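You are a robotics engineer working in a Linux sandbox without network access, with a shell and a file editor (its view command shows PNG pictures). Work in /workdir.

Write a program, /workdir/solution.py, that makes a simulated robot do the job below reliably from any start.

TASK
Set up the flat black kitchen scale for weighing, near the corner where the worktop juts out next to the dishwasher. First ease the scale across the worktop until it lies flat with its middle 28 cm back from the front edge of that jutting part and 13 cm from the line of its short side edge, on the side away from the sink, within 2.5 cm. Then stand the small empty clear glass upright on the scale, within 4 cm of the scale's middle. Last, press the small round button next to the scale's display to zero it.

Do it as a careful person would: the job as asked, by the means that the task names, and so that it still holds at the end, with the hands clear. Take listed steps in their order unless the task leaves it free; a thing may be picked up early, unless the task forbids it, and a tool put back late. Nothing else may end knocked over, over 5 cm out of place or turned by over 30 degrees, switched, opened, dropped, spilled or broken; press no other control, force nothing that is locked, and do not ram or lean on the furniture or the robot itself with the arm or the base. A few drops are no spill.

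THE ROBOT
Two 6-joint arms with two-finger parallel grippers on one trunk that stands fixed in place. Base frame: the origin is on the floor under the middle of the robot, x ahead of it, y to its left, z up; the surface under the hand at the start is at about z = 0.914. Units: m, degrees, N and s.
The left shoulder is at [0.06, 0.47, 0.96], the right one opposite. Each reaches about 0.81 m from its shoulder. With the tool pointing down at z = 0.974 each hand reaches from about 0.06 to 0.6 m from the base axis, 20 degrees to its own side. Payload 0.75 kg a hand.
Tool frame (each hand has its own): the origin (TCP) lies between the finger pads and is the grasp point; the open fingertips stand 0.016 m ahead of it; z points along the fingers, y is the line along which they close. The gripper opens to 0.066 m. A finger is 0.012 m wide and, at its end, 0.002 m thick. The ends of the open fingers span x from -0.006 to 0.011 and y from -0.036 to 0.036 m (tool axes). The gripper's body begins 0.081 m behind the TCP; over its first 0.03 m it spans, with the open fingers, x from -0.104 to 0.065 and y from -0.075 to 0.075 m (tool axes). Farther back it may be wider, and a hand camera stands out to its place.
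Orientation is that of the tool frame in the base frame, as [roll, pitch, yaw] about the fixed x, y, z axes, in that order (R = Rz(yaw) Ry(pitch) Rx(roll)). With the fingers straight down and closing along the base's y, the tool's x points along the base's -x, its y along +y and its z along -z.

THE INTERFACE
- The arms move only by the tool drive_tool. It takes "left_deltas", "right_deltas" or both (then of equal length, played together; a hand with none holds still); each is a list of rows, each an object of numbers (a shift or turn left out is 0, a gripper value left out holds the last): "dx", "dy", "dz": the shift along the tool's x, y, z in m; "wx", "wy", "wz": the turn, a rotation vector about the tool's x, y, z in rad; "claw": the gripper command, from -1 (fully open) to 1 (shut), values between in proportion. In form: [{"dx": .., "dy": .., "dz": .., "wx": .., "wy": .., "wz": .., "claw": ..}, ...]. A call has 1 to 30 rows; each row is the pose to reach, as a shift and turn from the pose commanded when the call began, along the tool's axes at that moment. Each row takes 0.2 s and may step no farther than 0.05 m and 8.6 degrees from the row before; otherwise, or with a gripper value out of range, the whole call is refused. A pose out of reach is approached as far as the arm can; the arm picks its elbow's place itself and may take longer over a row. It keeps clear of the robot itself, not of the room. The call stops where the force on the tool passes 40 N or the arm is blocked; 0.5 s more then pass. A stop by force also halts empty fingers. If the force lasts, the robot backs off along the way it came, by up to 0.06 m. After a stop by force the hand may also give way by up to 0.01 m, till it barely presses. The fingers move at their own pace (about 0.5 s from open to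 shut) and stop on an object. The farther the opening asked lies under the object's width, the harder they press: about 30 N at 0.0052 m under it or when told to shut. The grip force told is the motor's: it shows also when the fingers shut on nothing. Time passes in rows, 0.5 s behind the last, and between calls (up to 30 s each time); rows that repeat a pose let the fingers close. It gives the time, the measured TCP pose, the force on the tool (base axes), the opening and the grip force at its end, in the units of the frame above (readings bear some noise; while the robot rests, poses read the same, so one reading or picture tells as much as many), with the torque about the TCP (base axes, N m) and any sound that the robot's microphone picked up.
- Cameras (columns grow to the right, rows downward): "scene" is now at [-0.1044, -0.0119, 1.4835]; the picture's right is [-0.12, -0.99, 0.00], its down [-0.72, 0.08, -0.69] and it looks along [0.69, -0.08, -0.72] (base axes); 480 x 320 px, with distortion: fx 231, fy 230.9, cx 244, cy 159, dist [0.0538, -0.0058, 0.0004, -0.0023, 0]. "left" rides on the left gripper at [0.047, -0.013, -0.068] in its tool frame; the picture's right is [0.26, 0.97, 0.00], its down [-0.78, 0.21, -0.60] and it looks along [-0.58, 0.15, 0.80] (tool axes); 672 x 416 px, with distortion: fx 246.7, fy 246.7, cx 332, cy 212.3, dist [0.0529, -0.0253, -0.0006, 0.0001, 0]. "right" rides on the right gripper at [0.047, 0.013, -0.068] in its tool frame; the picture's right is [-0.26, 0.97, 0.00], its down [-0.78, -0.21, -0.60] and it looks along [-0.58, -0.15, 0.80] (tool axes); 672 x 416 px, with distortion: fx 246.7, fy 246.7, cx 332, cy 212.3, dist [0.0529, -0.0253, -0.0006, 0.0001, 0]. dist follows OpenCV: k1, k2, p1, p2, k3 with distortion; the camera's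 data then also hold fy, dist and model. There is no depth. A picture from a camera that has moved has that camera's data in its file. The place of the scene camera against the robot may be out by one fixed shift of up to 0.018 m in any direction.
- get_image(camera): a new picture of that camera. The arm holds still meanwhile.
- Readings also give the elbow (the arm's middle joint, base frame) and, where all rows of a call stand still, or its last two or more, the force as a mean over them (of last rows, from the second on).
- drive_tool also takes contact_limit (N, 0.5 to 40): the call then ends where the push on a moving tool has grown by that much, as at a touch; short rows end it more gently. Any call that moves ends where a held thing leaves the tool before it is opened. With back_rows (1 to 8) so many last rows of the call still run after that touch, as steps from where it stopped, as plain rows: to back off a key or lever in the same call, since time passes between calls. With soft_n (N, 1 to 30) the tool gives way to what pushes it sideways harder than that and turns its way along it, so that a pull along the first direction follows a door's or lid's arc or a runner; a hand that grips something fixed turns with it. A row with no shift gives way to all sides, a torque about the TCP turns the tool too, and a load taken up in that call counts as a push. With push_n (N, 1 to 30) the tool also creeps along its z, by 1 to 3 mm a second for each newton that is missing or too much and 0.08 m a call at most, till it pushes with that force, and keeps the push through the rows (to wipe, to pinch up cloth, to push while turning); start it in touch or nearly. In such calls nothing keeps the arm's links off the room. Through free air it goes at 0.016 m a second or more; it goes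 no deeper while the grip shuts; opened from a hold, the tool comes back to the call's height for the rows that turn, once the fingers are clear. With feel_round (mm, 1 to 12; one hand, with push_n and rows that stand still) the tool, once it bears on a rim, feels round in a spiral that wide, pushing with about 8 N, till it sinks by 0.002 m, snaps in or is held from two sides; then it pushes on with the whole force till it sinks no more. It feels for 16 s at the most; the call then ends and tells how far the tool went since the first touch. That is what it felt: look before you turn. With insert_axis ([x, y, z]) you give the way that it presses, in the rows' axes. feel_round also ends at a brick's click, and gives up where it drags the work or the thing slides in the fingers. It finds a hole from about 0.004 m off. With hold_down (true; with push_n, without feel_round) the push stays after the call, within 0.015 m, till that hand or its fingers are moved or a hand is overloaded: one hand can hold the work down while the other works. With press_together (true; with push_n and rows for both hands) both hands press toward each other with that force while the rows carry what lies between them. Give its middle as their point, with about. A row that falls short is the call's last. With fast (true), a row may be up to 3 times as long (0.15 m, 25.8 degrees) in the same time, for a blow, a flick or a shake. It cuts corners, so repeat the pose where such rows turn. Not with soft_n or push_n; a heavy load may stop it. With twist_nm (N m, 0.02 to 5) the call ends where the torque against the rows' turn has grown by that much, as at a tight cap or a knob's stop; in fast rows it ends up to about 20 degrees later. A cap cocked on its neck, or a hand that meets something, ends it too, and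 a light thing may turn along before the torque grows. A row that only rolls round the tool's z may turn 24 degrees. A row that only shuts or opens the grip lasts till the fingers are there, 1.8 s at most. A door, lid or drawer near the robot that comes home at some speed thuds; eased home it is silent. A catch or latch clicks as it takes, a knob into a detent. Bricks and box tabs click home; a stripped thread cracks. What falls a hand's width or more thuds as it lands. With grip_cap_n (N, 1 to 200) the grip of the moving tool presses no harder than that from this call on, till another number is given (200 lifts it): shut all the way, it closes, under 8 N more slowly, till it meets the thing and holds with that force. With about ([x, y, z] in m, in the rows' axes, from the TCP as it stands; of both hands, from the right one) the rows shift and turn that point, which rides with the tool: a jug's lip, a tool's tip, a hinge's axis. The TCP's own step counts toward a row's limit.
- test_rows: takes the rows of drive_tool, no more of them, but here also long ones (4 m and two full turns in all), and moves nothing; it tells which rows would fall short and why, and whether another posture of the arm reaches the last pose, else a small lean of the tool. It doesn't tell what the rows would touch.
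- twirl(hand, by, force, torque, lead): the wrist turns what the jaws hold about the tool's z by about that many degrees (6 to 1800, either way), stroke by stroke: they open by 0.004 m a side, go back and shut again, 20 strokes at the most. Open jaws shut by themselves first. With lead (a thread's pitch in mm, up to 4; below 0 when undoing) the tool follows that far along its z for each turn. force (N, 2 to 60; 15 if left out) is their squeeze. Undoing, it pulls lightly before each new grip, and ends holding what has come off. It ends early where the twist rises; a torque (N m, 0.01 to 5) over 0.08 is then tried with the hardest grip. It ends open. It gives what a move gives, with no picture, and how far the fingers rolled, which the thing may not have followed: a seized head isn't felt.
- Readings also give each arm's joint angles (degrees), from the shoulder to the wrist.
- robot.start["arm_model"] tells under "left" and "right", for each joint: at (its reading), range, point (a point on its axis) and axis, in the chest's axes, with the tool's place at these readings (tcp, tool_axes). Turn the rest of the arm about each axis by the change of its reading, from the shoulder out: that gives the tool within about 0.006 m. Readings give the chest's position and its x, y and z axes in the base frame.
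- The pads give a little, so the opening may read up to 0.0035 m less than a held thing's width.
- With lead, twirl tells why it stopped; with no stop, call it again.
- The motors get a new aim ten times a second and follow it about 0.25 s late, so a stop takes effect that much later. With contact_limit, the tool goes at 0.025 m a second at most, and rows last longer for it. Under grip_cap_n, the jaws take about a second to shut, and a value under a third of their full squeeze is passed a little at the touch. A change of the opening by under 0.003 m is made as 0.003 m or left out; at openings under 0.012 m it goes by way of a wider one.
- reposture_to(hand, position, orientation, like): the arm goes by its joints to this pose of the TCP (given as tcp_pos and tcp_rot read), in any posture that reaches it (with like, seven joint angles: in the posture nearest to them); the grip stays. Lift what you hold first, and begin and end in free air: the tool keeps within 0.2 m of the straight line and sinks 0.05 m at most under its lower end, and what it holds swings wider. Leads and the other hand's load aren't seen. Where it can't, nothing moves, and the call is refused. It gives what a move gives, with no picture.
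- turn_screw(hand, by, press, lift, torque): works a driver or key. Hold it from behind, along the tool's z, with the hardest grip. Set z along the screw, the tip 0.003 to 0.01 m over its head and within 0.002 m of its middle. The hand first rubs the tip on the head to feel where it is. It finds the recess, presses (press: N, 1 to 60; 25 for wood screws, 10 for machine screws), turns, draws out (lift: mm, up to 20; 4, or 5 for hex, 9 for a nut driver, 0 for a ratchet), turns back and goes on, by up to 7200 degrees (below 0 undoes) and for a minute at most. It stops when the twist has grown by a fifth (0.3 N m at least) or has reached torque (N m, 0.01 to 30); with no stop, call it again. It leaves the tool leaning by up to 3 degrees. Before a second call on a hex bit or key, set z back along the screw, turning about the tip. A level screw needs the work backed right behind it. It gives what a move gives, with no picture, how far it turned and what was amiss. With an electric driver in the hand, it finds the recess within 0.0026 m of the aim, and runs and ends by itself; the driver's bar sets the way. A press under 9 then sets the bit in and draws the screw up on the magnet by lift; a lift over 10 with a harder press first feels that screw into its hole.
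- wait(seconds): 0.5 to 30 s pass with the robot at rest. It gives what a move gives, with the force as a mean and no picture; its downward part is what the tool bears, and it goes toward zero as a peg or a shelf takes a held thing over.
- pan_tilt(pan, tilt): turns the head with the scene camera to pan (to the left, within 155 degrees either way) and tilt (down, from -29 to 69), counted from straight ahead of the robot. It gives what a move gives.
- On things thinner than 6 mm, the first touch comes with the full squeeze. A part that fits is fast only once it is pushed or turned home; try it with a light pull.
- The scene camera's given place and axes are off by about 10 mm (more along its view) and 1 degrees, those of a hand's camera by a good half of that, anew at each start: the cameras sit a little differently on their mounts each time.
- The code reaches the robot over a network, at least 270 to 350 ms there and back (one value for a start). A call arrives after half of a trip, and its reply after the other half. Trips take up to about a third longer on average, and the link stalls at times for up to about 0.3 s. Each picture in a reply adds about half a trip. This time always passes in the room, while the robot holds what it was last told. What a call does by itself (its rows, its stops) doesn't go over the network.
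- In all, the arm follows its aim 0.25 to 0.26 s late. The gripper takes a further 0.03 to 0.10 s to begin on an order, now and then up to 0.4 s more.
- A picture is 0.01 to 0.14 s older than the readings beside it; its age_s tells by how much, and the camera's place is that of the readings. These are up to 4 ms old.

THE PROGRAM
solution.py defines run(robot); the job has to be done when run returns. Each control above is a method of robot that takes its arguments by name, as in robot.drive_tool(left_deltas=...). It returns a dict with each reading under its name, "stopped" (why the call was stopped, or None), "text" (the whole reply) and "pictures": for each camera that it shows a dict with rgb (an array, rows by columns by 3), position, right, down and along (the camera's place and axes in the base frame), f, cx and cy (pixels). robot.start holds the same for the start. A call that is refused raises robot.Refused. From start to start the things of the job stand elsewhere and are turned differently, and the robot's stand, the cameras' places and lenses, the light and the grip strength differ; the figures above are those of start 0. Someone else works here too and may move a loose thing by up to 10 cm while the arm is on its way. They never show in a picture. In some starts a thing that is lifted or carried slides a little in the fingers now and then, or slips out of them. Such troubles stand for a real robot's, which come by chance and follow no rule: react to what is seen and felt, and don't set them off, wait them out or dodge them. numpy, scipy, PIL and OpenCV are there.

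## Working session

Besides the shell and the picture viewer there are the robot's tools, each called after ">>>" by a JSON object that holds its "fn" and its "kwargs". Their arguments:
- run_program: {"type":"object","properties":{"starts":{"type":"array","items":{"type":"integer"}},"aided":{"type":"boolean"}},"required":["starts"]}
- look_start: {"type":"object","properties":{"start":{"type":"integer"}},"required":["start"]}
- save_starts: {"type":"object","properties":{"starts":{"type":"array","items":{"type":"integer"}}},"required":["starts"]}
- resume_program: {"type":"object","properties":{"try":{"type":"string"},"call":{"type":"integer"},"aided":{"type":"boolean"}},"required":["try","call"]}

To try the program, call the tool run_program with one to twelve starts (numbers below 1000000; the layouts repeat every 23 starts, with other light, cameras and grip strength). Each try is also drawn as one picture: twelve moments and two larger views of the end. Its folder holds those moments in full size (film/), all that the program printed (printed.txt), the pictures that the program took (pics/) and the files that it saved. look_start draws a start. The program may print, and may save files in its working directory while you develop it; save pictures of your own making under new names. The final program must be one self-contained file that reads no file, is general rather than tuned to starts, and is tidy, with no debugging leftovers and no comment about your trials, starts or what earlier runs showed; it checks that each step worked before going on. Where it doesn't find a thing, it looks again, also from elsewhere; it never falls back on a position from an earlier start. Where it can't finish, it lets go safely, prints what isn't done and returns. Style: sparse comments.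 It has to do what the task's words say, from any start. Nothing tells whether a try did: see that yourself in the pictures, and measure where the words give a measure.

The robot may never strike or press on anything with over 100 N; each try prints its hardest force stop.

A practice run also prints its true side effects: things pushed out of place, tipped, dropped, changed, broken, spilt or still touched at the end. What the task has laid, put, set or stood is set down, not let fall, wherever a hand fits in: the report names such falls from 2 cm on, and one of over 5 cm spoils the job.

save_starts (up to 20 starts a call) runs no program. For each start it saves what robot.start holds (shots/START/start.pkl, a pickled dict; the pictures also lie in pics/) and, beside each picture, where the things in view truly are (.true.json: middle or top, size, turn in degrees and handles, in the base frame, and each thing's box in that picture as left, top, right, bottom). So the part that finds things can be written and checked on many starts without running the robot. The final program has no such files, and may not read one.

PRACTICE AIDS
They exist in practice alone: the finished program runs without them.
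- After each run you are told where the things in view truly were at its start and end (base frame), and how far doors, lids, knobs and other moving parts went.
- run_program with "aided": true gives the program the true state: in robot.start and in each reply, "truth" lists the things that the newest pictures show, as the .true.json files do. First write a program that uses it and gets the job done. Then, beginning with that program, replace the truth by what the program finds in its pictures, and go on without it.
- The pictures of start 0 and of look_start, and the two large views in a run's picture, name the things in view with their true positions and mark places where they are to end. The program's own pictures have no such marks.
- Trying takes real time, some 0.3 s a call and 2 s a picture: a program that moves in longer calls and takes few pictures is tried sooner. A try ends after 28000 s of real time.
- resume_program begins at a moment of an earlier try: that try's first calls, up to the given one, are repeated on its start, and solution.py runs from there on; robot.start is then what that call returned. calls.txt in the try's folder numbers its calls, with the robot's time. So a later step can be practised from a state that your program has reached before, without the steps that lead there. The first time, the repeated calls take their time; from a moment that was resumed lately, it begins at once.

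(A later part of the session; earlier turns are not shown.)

```bash
cd /workdir && ls && wc -l src/*.py dev/hooks.py && cat dev/build.sh && cat src/10_head.py src/20_arm.py
```

```text
__pycache__
dev
pics
runs
shots
solution.py
src
src_v1
src_v2
start0
summ.py
v1.py
   52 src/10_head.py
  211 src/20_arm.py
  126 src/30_view.py
  249 src/40_scale.py
   96 src/50_glass.py
  335 src/60_job.py
   34 dev/hooks.py
 1103 total
cd /workdir; cat src/*.py dev/hooks.py "$@" > solution.py
"""Slide the kitchen scale to its place, stand the glass on it and zero it."""
import copy

import cv2
import numpy as np
from scipy import ndimage
from scipy.optimize import least_squares
from scipy.spatial.transform import Rotation

WORKTOP, SLAB = 0.914, 0.038
GOAL_BACK, GOAL_SIDE = 0.28, 0.13

# Scale axes: x from the display to the far end, y to the left.
SCALE_HALF, SCALE_FEET = np.array([0.11, 0.085]), 0.1
SCALE_TOP, PLATE = WORKTOP + 0.018, 0.0064
DISPLAY, DISPLAY_HALF = np.array([-0.0865, 0.0]), np.array([0.0121, 0.0304])
BUTTON = np.array([-0.086, -0.055])

GLASS_HEIGHT, GLASS_FOOT, GLASS_RIM = 0.075, 0.0245, 0.030

SHOULDER = {"left": np.array([0.06, 0.47, 0.96]), "right": np.array([0.06, -0.47, 0.96])}
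UPPER_ARM, FOREARM, HAND_LENGTH, ELBOW_BEND = 0.3059, 0.3, 0.1997, 11.31
FINGERTIP = 0.016
UP = np.array([0.0, 0.0, 1.0])


class Trouble(Exception):
    """A step that cannot be finished."""


def norm(v):
    return float(np.linalg.norm(v))


def heading(degrees):
    return np.array([np.cos(np.radians(degrees)), np.sin(np.radians(degrees))])


def bearing(v):
    return float(np.degrees(np.arctan2(v[1], v[0])))


def turn(points, degrees):
    c, s = heading(degrees)
    return np.asarray(points) @ np.array([[c, s], [-s, c]])


def at_height(xy, z):
    xy = np.asarray(xy, float)
    return np.concatenate([xy, np.broadcast_to(z, xy.shape[:-1])[..., None]], -1)


# ---------------------------------------------------------------- arms

def tool_axes(azimuth, tilt=0.0):
    """Fingers tilted from straight down toward the azimuth, their closing line level."""
    return Rotation.from_euler("ZY", [azimuth, -tilt], degrees=True).as_matrix() @ np.diag([-1.0, 1.0, -1.0])


def wrap(degrees):
    return (np.asarray(degrees) + 180.0) % 360.0 - 180.0


def forward(q):
    """Tool pose from the shoulder, for joint angles counted about right-handed axes."""
    upper = Rotation.from_euler("ZY", [q[0], q[1] + ELBOW_BEND], degrees=True)
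    fore = Rotation.from_euler("ZY", [q[0], q[1] + q[2]], degrees=True)
    tool = fore * Rotation.from_euler("ZYZ", q[3:], degrees=True)
    return upper.apply(UPPER_ARM * UP) + fore.apply(FOREARM * UP) + tool.apply(HAND_LENGTH * UP), tool.as_matrix()


def inverse(position, axes, near):
    wrist = position - HAND_LENGTH * axes[:, 2]
    span = min(norm(wrist), UPPER_ARM + FOREARM - 3e-4)
    lean = np.arctan2(norm(wrist[:2]), wrist[2])
    upper = np.degrees(lean - np.arccos((UPPER_ARM**2 + span**2 - FOREARM**2) / (2 * UPPER_ARM * span)))
    fore = np.degrees(lean + np.arccos((FOREARM**2 + span**2 - UPPER_ARM**2) / (2 * FOREARM * span)))
    m = Rotation.from_euler("ZY", [bearing(wrist), fore], degrees=True).as_matrix().T @ axes
    roll, pitch, spin = bearing(m[:2, 2]), np.degrees(np.arccos(np.clip(m[2, 2], -1, 1))), bearing([-m[2, 0], m[2, 1]])
    if abs(wrap(roll - near[3])) > 90:
        roll, pitch, spin = wrap(roll + 180), -pitch, wrap(spin + 180)
    return np.array([bearing(wrist), upper - ELBOW_BEND, fore - upper + ELBOW_BEND, roll, pitch, spin])


class Arm:
    """Moves one arm along straight lines, leading each joint by its sag and friction."""

    SAG = np.array([0.0, 1.35, 0.3, 0.0, 0.15, 0.0])
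    FRICTION = np.array([0.15, 0.9, 0.45, 0.15, 0.45, 0.15])
    EASY_SPAN, FULL_SPAN, STRETCHED = 0.56, 0.603, 55.0

    def __init__(self, rig, hand):
        self.rig, self.hand, self.shoulder = rig, hand, SHOULDER[hand]
        self.side = 1.0 if hand == "left" else -1.0
        self.signs = np.array([-self.side, 1, 1, -self.side, 1, -self.side])
        self.aim = self.goal = (self.position, self.axes)
        self.way = np.zeros(6)
        self.leads = np.array([-self.SAG - self.FRICTION, -self.SAG + self.FRICTION])

    def read(self, name):
        return self.rig.state[f"{self.hand}_{name}"]

    @property
    def position(self):
        return np.array(self.read("tcp_pos"), float)

    @property
    def axes(self):
        return Rotation.from_euler("xyz", self.read("tcp_rot"), degrees=True).as_matrix()

    @property
    def opening(self):
        return self.read("gripper_width")

    @property
    def joints(self):
        return np.delete(np.array(self.read("joint angles"), float), 2) * self.signs

    def solve(self, position, axes, near=None):
        return inverse(position - self.shoulder, axes, self.joints if near is None else near)

    def azimuth(self, point):
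        return bearing(point[:2] - self.shoulder[:2])

    def stretch(self, position, axes):
        return norm(position - HAND_LENGTH * axes[:, 2] - self.shoulder)

    def within_reach(self, position, axes, span=EASY_SPAN):
        """The position, drawn level toward the shoulder as far as the arm's length asks."""
        wrist = position - HAND_LENGTH * axes[:, 2] - self.shoulder
        excess = norm(wrist[:2]) - np.sqrt(span**2 - wrist[2] ** 2)
        return position - at_height(max(excess, 0.0) * heading(bearing(wrist)), 0.0)

    def jump(self, position, axes):
        """Goes by the joints, which also makes the commanded pose known exactly."""
        q = self.solve(position, axes, np.zeros(6))
        self.way = np.sign(q - self.joints)
        self.rig.call("reposture_to", hand=self.hand, position=position.tolist(),
                      orientation=Rotation.from_matrix(axes).as_euler("xyz", degrees=True).tolist(),
                      like=np.insert(q * self.signs, 2, 0.0).tolist())
        self.aim = self.goal = (position, axes)
        if self.rig.state["stopped"]:
            self.aim = self.goal = (self.position, self.axes)

    def line(self, position, axes, step):
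        start, start_axes = self.position, self.axes
        twist = Rotation.from_matrix(start_axes.T @ axes).as_rotvec()
        count = int(max(1, np.ceil(norm(position - start) / step), np.ceil(np.degrees(norm(twist)) / 5)))
        return [(start + (position - start) * k, start_axes @ Rotation.from_rotvec(twist * k).as_matrix())
                for k in np.arange(count + 1) / count]

    def stairs(self, path):
        """Near full stretch the shoulder and the elbow take turns, as their joint friction would read as a blow."""
        stepped, last = path[:1], self.solve(*path[0])
        for position, axes in path[1:]:
            q = self.solve(position, axes, last)
            if min(q[2], last[2]) < self.STRETCHED and (q[1] - last[1]) * (q[2] - last[2]) < 0:
                treads = np.linspace(last, q, 2 + int(abs(q[2] - last[2]) / 3.5))
                for before, after in zip(treads, treads[1:]):
                    riser = after.copy()
                    riser[1:3] = np.minimum(before, after)[1:3] - 0.3
                    for tcp, tool in map(forward, (riser, riser, after, after)):
                        stepped.append((self.shoulder + tcp + HAND_LENGTH * (axes - tool)[:, 2], axes))
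            else:
                stepped.append((position, axes))
            last = q
        return stepped

    def plan(self, path):
        """Commanded poses, each with the way that the joints last moved."""
        q = self.solve(*path[0])
        way, last, aims = self.way, self.solve(*self.aim), []
        for position, axes in path[1:]:
            wanted = self.solve(position, axes, q)
            way = np.clip(way + (wanted - q) / 0.08, -1, 1)
            q = wanted
            led = q + (self.leads[0] * (1 - way) + self.leads[1] * (1 + way)) / 2
            led[2] = max(led[2], ELBOW_BEND + 3.5)
            parts = 1 + int(max(np.abs(led - last) / [4, 4, 7, 7, 6, 7]))
            while True:
                poses = [forward(last + (led - last) * k / parts) for k in range(parts + 1)]
                if all(norm(a[0] - b[0]) < 0.045 and np.trace(a[1].T @ b[1]) > 1 + 2 * np.cos(np.radians(8))
                       for a, b in zip(poses, poses[1:])):
                    break
                parts += 1
            aims += [(p + self.shoulder, r, way) for p, r in poses[1:]]
            last = led
        return aims

    def follow(self, path):
        """Returns False when the arm was stopped on the way."""
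        aims = self.plan(path)
        self.goal = path[-1]
        for first in range(0, len(aims), 30):
            part, (start, axes) = aims[first:first + 30], self.aim
            rows = [dict(zip(("dx", "dy", "dz", "wx", "wy", "wz"),
                             map(float, (*axes.T @ (p - start), *Rotation.from_matrix(axes.T @ r).as_rotvec()))))
                    for p, r, _ in part]
            reply = self.rig.call("drive_tool", **{f"{self.hand}_deltas": rows})
            self.aim, self.way = part[-1][:2], part[-1][2]
            if reply["stopped"] or "commanded pose" in reply["text"] or norm(self.position - self.aim[0]) > 0.06:
                self.aim = self.goal = (self.position, self.axes)
                self.way = np.zeros(6)
                return False
        return True

    def learn(self):
        """Takes each joint's present lag as its lead for the way that it last moved."""
        lag = self.solve(*self.aim) - self.solve(self.position, self.axes)
        for row, way in enumerate((-1, 1)):
            usual = -self.SAG + way * self.FRICTION
            moved = self.way * way > 0.9
            self.leads[row, moved] = np.clip(lag, usual - 1.2, usual + 1.2)[moved]

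    def move(self, position, axes=None, step=0.025, within=np.inf, level=False):
        """Returns False when the arm was stopped; `level` keeps strictly to the line."""
        axes = self.goal[1] if axes is None else axes
        for _ in range(4):
            path = self.line(position, axes, step)
            if not self.follow(path if level else self.stairs(path)):
                return False
            self.learn()
            if norm(self.position - position) < within:
                break
        return True

    def feel_down(self, lowest, lag=0.004):
        """Sinks in small steps to the height `lowest`; True if the tool stalls before, `lag` behind its aim."""
        (start, axes), heights = self.goal, [self.position[2]]
        while heights[-1] > lowest:
            sunk, gone = 0.003 * len(heights), heights[0] - heights[-1]
            behind = sunk - 0.003 - gone
            if behind > 0.02 or (behind > lag and gone > 0.002 and len(heights) > 2 and heights[-3] - heights[-1] < 0.002):
                debug("felt", np.round(-np.diff(heights) * 1000, 1))
                return True
            if not self.follow([self.goal, (start - sunk * UP, axes)]):
                return True
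            heights.append(self.position[2])
        debug("felt nothing", np.round(-np.diff(heights) * 1000, 1))
        return False

    def grip(self, claw):
        self.rig.call("drive_tool", **{f"{self.hand}_deltas": [{"claw": float(claw)}] * 4})

    def park(self):
        spot = at_height(self.shoulder[:2] + 0.24 * heading(-7 * self.side), 1.17)
        self.jump(spot, tool_axes(self.azimuth(spot)))


class Rig:
    def __init__(self, robot):
        self.robot, self.state = robot, dict(robot.start)
        self.left, self.right = Arm(self, "left"), Arm(self, "right")

    def call(self, name, **arguments):
        reply = getattr(self.robot, name)(**arguments)
        self.state.update(reply)
        return reply

    def picture(self, camera):
        return self.call("get_image", camera=camera)["pictures"][camera]
```

```bash
cd /workdir && cat src/60_job.py
```

```text
# ---------------------------------------------------------------- the job

GLASS_TILT, GLASS_SKEW = 68.0, 18.0
TAPER = 2 * (GLASS_RIM - GLASS_FOOT) / GLASS_HEIGHT


class Push:
    """Both fingertips bear on one side of the scale, which keeps it square; a side facing away is hooked.

    For more reach the hand is skewed toward the arm's own line, and one fingertip bears, off the middle if need be.
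    """

    def __init__(self, scale, shift, glass, arm, tilt, skew, offset):
        side = int(round(wrap(bearing(shift) - scale.yaw) / 90)) % 4
        self.arm, self.tilt, self.inward = arm, tilt, heading(scale.yaw + 90 * side)
        self.hook = self.inward @ (scale.xy - arm.shoulder[:2]) < 0
        square = bearing(self.inward) + 180 * self.hook - np.clip(scale.yaw, -4, 4)
        self.azimuth = square + skew * np.sign(wrap(arm.azimuth(scale.xy) - square))
        self.finger = 0.034 * np.sign(heading(self.azimuth + 90) @ self.inward) if skew else 0.0
        along, depth, width = turn(self.inward, 90), SCALE_HALF[side % 2], SCALE_HALF[1 - side % 2]
        through_middle = np.clip(-depth * (shift @ along) / (shift @ self.inward), 0.06 - width, width - 0.06)
        place = np.clip(through_middle + offset, 0.025 - width, width - 0.025)
        self.contact = scale.xy - self.inward * depth + along * place
        self.stroke = shift * (1 + ((place - through_middle) / SCALE_FEET) ** 2)
        self.probe = scale.xy - 0.055 * self.inward + along * np.clip(offset, -0.035, 0.035)
        self.begin = self.contact - 0.022 * self.inward
        stretch = max(arm.stretch(self.tcp(spot, SCALE_TOP), tool_axes(self.azimuth, tilt))
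                      for spot in (self.probe, self.begin, self.contact + self.stroke))
        ahead, aside = turn(glass - self.tcp(np.linspace(self.begin, self.contact + self.stroke, 4), 0.0)[:, :2], -self.azimuth).T
        glass_in_way = ((ahead > -0.08 - 0.17 * heading(tilt)[1]) & (ahead < 0.04) & (np.abs(aside) < 0.115)).any()
        self.feasible = stretch < Arm.FULL_SPAN - 0.006 and not glass_in_way
        self.strain = (max(stretch, 0.545) + 0.0007 * skew + 0.0001 * tilt + 0.4 * abs(offset)
                       + self.hook * 0.0015 * tilt + 0.03 * (arm.hand == "left"))

    @classmethod
    def easiest(cls, scale, shift, glass, arms):
        stances = [(0, 0.0)] + [(skew, offset) for skew in (25, 40) for offset in (0.0, -0.035, 0.035, -0.06, 0.06)]
        pushes = [cls(scale, shift, glass, arm, tilt, *stance) for arm in arms for tilt in range(12, 46, 3) for stance in stances]
        return min((push for push in pushes if push.feasible), key=lambda push: push.strain, default=None)

    def tcp(self, spot, z):
        """With the fingertips' lower end at the height z, and the part that meets the scale at the spot."""
        cos, sin = heading(self.tilt)
        lead = FINGERTIP * sin + (-0.011 * cos - 0.01 * sin / cos if self.hook else 0.001)
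        return at_height(spot - turn([lead, self.finger], self.azimuth), z + FINGERTIP * cos + 0.011 * sin)

    def run(self, near, wary):
        """Feels for the scale's top, steps down beside it and pushes; False if things are not as they were seen."""
        arm, tcp, axes = self.arm, self.tcp, near.lean.T @ tool_axes(self.azimuth, self.tilt)
        debug("stance", arm.hand, self.tilt, self.azimuth, self.finger, self.strain, self.hook, self.contact - near.scale.xy)
        arm.move(arm.within_reach(tcp(self.probe, SCALE_TOP + 0.1), axes), axes)
        if not arm.move(tcp(self.probe, SCALE_TOP + 0.018), within=0.003) or (wary and not near.still_there()):
            return False
        if not arm.feel_down(tcp(self.probe, SCALE_TOP - 0.012)[2]):
            return False
        top = arm.position[2] - tcp(self.probe, 0.0)[2]
        debug_arm(arm, "top")
        debug("top", top - SCALE_TOP)
        arm.move(tcp(self.probe, top + 0.02))
        pushed = arm.move(tcp(self.begin, top + 0.012), within=0.002) and not arm.feel_down(tcp(self.begin, top - 0.007)[2])
        debug_arm(arm, "begin")
        for spot in np.linspace(self.contact, self.contact + self.stroke, 2 + int(norm(self.stroke) / 0.03)):
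            if pushed:
                pushed = arm.move(tcp(spot, top - 0.01), step=0.008, level=True) and norm(arm.position - arm.goal[0]) < 0.02
                debug_arm(arm, "push")
        arm.move(arm.position + at_height(-0.008 * self.inward, 0.03), step=0.01)
        return pushed


class Job:
    def __init__(self, robot):
        self.rig = Rig(robot)
        self.left, self.right = self.rig.left, self.rig.right
        self.cameras = {arm: HandCamera(arm) for arm in (self.left, self.right)}
        self.scene = self.scale = self.corner = self.side_seen = self.glass = None
        self.wary = True

    def withdraw(self, arm):
        """Up, in toward the shoulder and round to the side."""
        if arm.position[2] < 1.06:
            arm.move(arm.within_reach(at_height(arm.position[:2], 1.08), arm.axes), arm.axes)
        azimuth = arm.azimuth(arm.position)
        if norm(arm.position[:2] - arm.shoulder[:2]) > 0.4:
            arm.move(at_height(arm.shoulder[:2] + 0.36 * heading(azimuth), 1.14), tool_axes(azimuth + 10 * arm.side), step=0.035)
        arm.park()

    def overview(self):
        for pan, tilt in ((-2, 47), (-12, 52), (8, 42), (-2, 47)):
            if norm(np.subtract(self.rig.state["head pan, tilt"], (pan, tilt))) > 1.5:
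                self.rig.call("pan_tilt", pan=pan, tilt=tilt)
            result = survey(View(self.rig.picture("scene")))
            if result:
                self.scene, self.scale, self.corner, self.side_seen = result
                debug("scale error", self.scale_error(), self.scale.xy, self.scale.yaw, self.corner.yaw, self.side_seen)
                return
            debug("survey failed")
        raise Trouble("the scale or the worktop's corner was not found")

    def look_at_scale(self, arm):
        """From where the whole scale shows below the fingers; None if it is not where the overview had it."""
        azimuth = arm.azimuth(self.scale.xy)
        for skew, back, z in ((-12, 0.17, 1.12), (12, 0.16, 1.16), (-12, 0.13, 1.19)):
            for tilt in range(15, 55, 3):
                axes = tool_axes(azimuth + skew * arm.side, tilt)
                spot = arm.within_reach(at_height(self.scale.xy - back * heading(azimuth), z), axes)
                if bearing([z - SCALE_TOP, norm(spot[:2] - self.scale.xy)]) < tilt + 13:
                    break
            arm.move(spot, axes, step=0.035)
            near = CloseUp(self.cameras[arm], self.scale)
            debug("close", arm.hand, near.share, near.found and (near.scale.xy, round(near.lift, 4), Rotation.from_matrix(near.lean).as_rotvec(degrees=True).round(1)), self.cameras[arm].shift, self.cameras[arm].fit)
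            if near.found:
                return near if norm(near.scale.xy - self.scale.xy) < 0.06 else None
        return None

    # The scale

    def scale_error(self):
        """What the scale has yet to move, back from the front edge and toward the side edge."""
        return np.array([GOAL_BACK, -GOAL_SIDE]) - self.corner.local(self.scale.xy)

    def scale_unmoved(self):
        """Whether the display's end, which the left hand leaves in view, looks as it did in the overview."""
        spots = at_height(self.scale.out([-0.1, -0.02] + grid(span(0.04, 0.003), span(0.09, 0.003))), SCALE_TOP)
        then, now = (self.scene.sample(view.light(), spots).ravel() for view in (self.scene, View(self.rig.picture("scene"))))
        debug("unmoved", np.corrcoef(then, now)[0, 1])
        return np.corrcoef(then, now)[0, 1] > 0.7

    def slide_scale(self):
        """One push toward the goal, sideways while the scale is near; False if none can be made."""
        back, across = self.scale_error()
        leg = back if self.side_seen and back < 0.1 else 0.6 * back
        shifts = [(leg, np.clip(across, -0.38 * abs(leg), 0.38 * abs(leg)))] * int(abs(back) > 0.005)
        if abs(across) > 0.008:
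            shifts.insert(0 if abs(across) > 0.2 * abs(back) + 0.008 else 1, (np.clip(back, -0.38 * abs(across), 0.0), across))
        for shift in shifts:
            shift = turn(shift, self.corner.yaw)
            plan = Push.easiest(self.scale, shift, self.glass, (self.left, self.right))
            if plan:
                break
        else:
            return False
        before, near = self.scale, self.look_at_scale(plan.arm)
        push = near and Push.easiest(near.scale, shift, self.glass, [plan.arm])
        pushed = push is not None and push.run(near, self.wary)
        debug("pushed", pushed, plan.arm.hand, shift)
        self.withdraw(plan.arm)
        self.overview()
        self.wary = pushed or norm(self.scale.xy - before.xy) > 0.02
        return True

    # The glass

    def glimpse_glass(self):
        """Its likeliest place in the overview, where it barely shows."""
        place, score = GlassMatcher(self.scene, 0.7).search(self.corner.out([0.36, 0.15]), 0.17)
        debug("hint", place, score)
        return place[:2]

    def find_glass(self):
        arm = self.left
        for spot in [self.glass, self.glimpse_glass(), *self.corner.out([[0.34, 0.16], [0.45, 0.15], [0.24, 0.12], [0.36, 0.04]])]:
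            azimuth = arm.azimuth(spot) + GLASS_SKEW
            axes = tool_axes(azimuth, 12)
            arm.move(arm.within_reach(at_height(spot - 0.15 * heading(azimuth), 1.08), axes), axes, step=0.035)
            place, score = GlassMatcher(self.cameras[arm].look(), 1.2).search(spot, 0.14)
            debug("glass", place, score)
            if score > 0.3:
                return place[:2]
        raise Trouble("the glass was not found standing on the worktop")

    def grasp_glass(self, level):
        """Closes in on the glass, looking again at each step."""
        arm = self.left
        azimuth = arm.azimuth(self.glass) + GLASS_SKEW
        axes, way, height = tool_axes(azimuth, GLASS_TILT), heading(azimuth), level + GRASP_HEIGHT
        place, lean = at_height(self.glass, height), np.zeros(2)
        arm.move(at_height(self.glass - 0.13 * way, height + 0.085), axes)
        for back, above, doubt in ((0.11, 0.035, (0.03, 0.04, 0.018)), (0.07, 0.008, (0.014, 0.02, 0.012)),
                                   (0.045, 0.002, (0.01, 0.015, 0.009)), (0.025, 0.0, (0.008, 0.01, 0.006))):
            arm.move(at_height(place[:2] - back * way, height + above), step=0.012, within=0.0015)
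            place, lean, fit = GlassMatcher(self.cameras[arm].look(), 1.5).refine(place, lean, np.array(doubt))
            debug("servo", back, place, lean, fit)
            if fit < 0.25:
                return False
        height = np.clip(place[2], height - 0.008, height + 0.008) + 0.003
        arm.move(arm.within_reach(at_height(place[:2], height), axes, arm.FULL_SPAN), step=0.008, within=0.002)
        debug_arm(arm, "grasp")
        arm.grip(1)
        debug_arm(arm, "shut")
        debug_look(arm.rig, "left")
        return self.holding()

    def holding(self):
        return 0.04 < self.left.opening < 0.063

    def carry_glass(self, level, scale, target):
        """Carries it low, and back again if the scale has gone; its taper tells how far it slides in the fingers."""
        arm = self.left
        start, opening = arm.position, arm.opening
        first, distance = bearing(arm.goal[1][:2, 2]), norm(target - arm.shoulder[:2])
        last = arm.azimuth(target) + (GLASS_SKEW if distance < 0.725 else 3)
        droop = np.clip((distance - 0.76) * 150, 0, 5)

        def carry(parts, margin):
            for k in parts:
                if not self.holding():
                    return False
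                spot = start[:2] + (target - start[:2]) * k
                below = SCALE_TOP if norm(np.maximum(np.abs(scale.local(spot)) - SCALE_HALF, 0)) < margin else WORKTOP
                height = start[2] + below - level + 0.014 + 0.008 * k + max(arm.opening - opening, 0) / TAPER
                axes = tool_axes(first + wrap(last - first) * k, GLASS_TILT + droop * k)
                arm.move(arm.within_reach(at_height(spot, height), axes, arm.FULL_SPAN), axes, step=0.012, within=0.02 if k else 0.004)
                self.glass = arm.position[:2]
                debug_arm(arm, "carry")
            return True

        way = np.linspace(0, 1, 2 + int(norm(target - start[:2]) / 0.04))
        if carry(way, 0.095) and not self.scale_unmoved():
            carry(way[-2::-1], 0.2)

    def let_go(self):
        """Sets down whatever the left hand holds, opens it and backs away."""
        arm = self.left
        if self.holding():
            arm.feel_down(WORKTOP + GRASP_HEIGHT - 0.02)
            debug_arm(arm, "down")
            debug_look(arm.rig, "left")
        arm.grip(-1)
        way = heading(bearing(arm.axes[:2, 2]))
        arm.move(arm.position + at_height(-0.03 * way, 0.002), step=0.008)
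        arm.move(arm.position + at_height(-0.04 * way, 0.03), step=0.015)

    def place_glass(self, on_scale):
        """From the worktop, or from the spot `on_scale` in the scale's axes."""
        near = self.look_at_scale(self.left)
        if near:
            self.glass, level = (self.find_glass(), WORKTOP) if on_scale is None else (near.scale.out(on_scale), SCALE_TOP)
            if self.grasp_glass(level):
                target = near.scale.xy if on_scale is None else self.left.position[:2] - turn(on_scale, near.scale.yaw)
                self.carry_glass(level, near.scale, target)
            self.let_go()
        self.withdraw(self.left)

    def glass_on_scale(self, near):
        spot, score = GlassMatcher(near.view, 1.2).search_scale(near.seen)
        debug("on scale", spot, score)
        return spot if score > 0.37 else None

    # The button

    def press_button(self, near, lag):
        """False if the scale or the glass turns out to have moved."""
        arm, scale = self.right, near.scale
        axes, tip = tool_axes(scale.yaw + 10, 12), np.array([0.007, 0.0, FINGERTIP])

        def over_button(height):
            return at_height(near.scale.out(BUTTON), SCALE_TOP + height - near.lift) - near.lean @ axes @ tip

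        arm.move(arm.within_reach(over_button(0.13), axes), axes)
        for height in (0.05, 0.035):
            arm.move(over_button(height), within=0.002)
            near = CloseUp(self.cameras[arm], near.scale, near.lean)
            debug("button", near.share, near.found and (near.scale.xy, near.lift, Rotation.from_matrix(near.lean).as_rotvec(degrees=True)))
            ready = near.found and norm(near.scale.xy - scale.xy) < 0.03
            glass = self.glass_on_scale(near) if ready and self.wary else None
            if not ready or (glass is not None and norm(glass) > 0.045):
                ready = False
                break
        if ready:
            arm.grip(1)
            arm.move(over_button(0.014), within=0.0015)
            arm.feel_down(over_button(-0.012)[2], lag)
            debug_arm(arm, "press")
        arm.move(arm.within_reach(at_height(arm.position[:2], SCALE_TOP + 0.14), axes))
        arm.grip(-1)
        self.wary = ready
        return ready

    def work(self):
        """Looks at how things stand and does the first step that is still open, until none is."""
        pushes = lifts = presses = 0
        pressed = False
        self.left.park()
        self.right.park()
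        self.cameras[self.right].look()
        self.overview()
        self.glass = self.glimpse_glass()
        for _ in range(30):
            miss = norm(self.scale_error()) if self.side_seen else np.inf
            if miss > (0.013 if pushes < 6 and not lifts else 0.02):
                pushes += 1
                if pushes <= 12 and self.slide_scale():
                    pressed = False
                    continue
                if miss > 0.025:
                    raise Trouble("the scale is not at its place, and the glass and the button are left")
            near = self.look_at_scale(self.right) if lifts else None
            glass = self.glass_on_scale(near) if near else None
            if glass is not None and norm(glass) < 0.033:
                if pressed and near.shows_zero():
                    return self.withdraw(self.right)
                presses += 1
                if presses > 5:
                    raise Trouble("the scale is not zeroed")
                pressed = self.press_button(near, 0.005 + 0.002 * presses)
                self.withdraw(self.right)
            else:
                if lifts:
                    self.withdraw(self.right)
                if near or not lifts:
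                    lifts, pressed = lifts + 1, False
                    if lifts > 6:
                        raise Trouble("the glass does not stand on the scale's middle, and the scale is not zeroed")
                    self.place_glass(glass)
            self.overview()
        raise Trouble("the steps kept coming undone")

    def give_up(self):
        if self.holding():
            self.let_go()
        for arm in (self.left, self.right):
            self.withdraw(arm)


def run(robot):
    job = Job(robot)
    try:
        job.work()
        print("Done: the scale lies at its place, the glass stands on it and the display reads zero.")
    except (Trouble, robot.Refused) as trouble:
        print("Not done:", trouble)
        try:
            job.give_up()
        except robot.Refused as refusal:
            print("The arms could not be withdrawn:", refusal)
```

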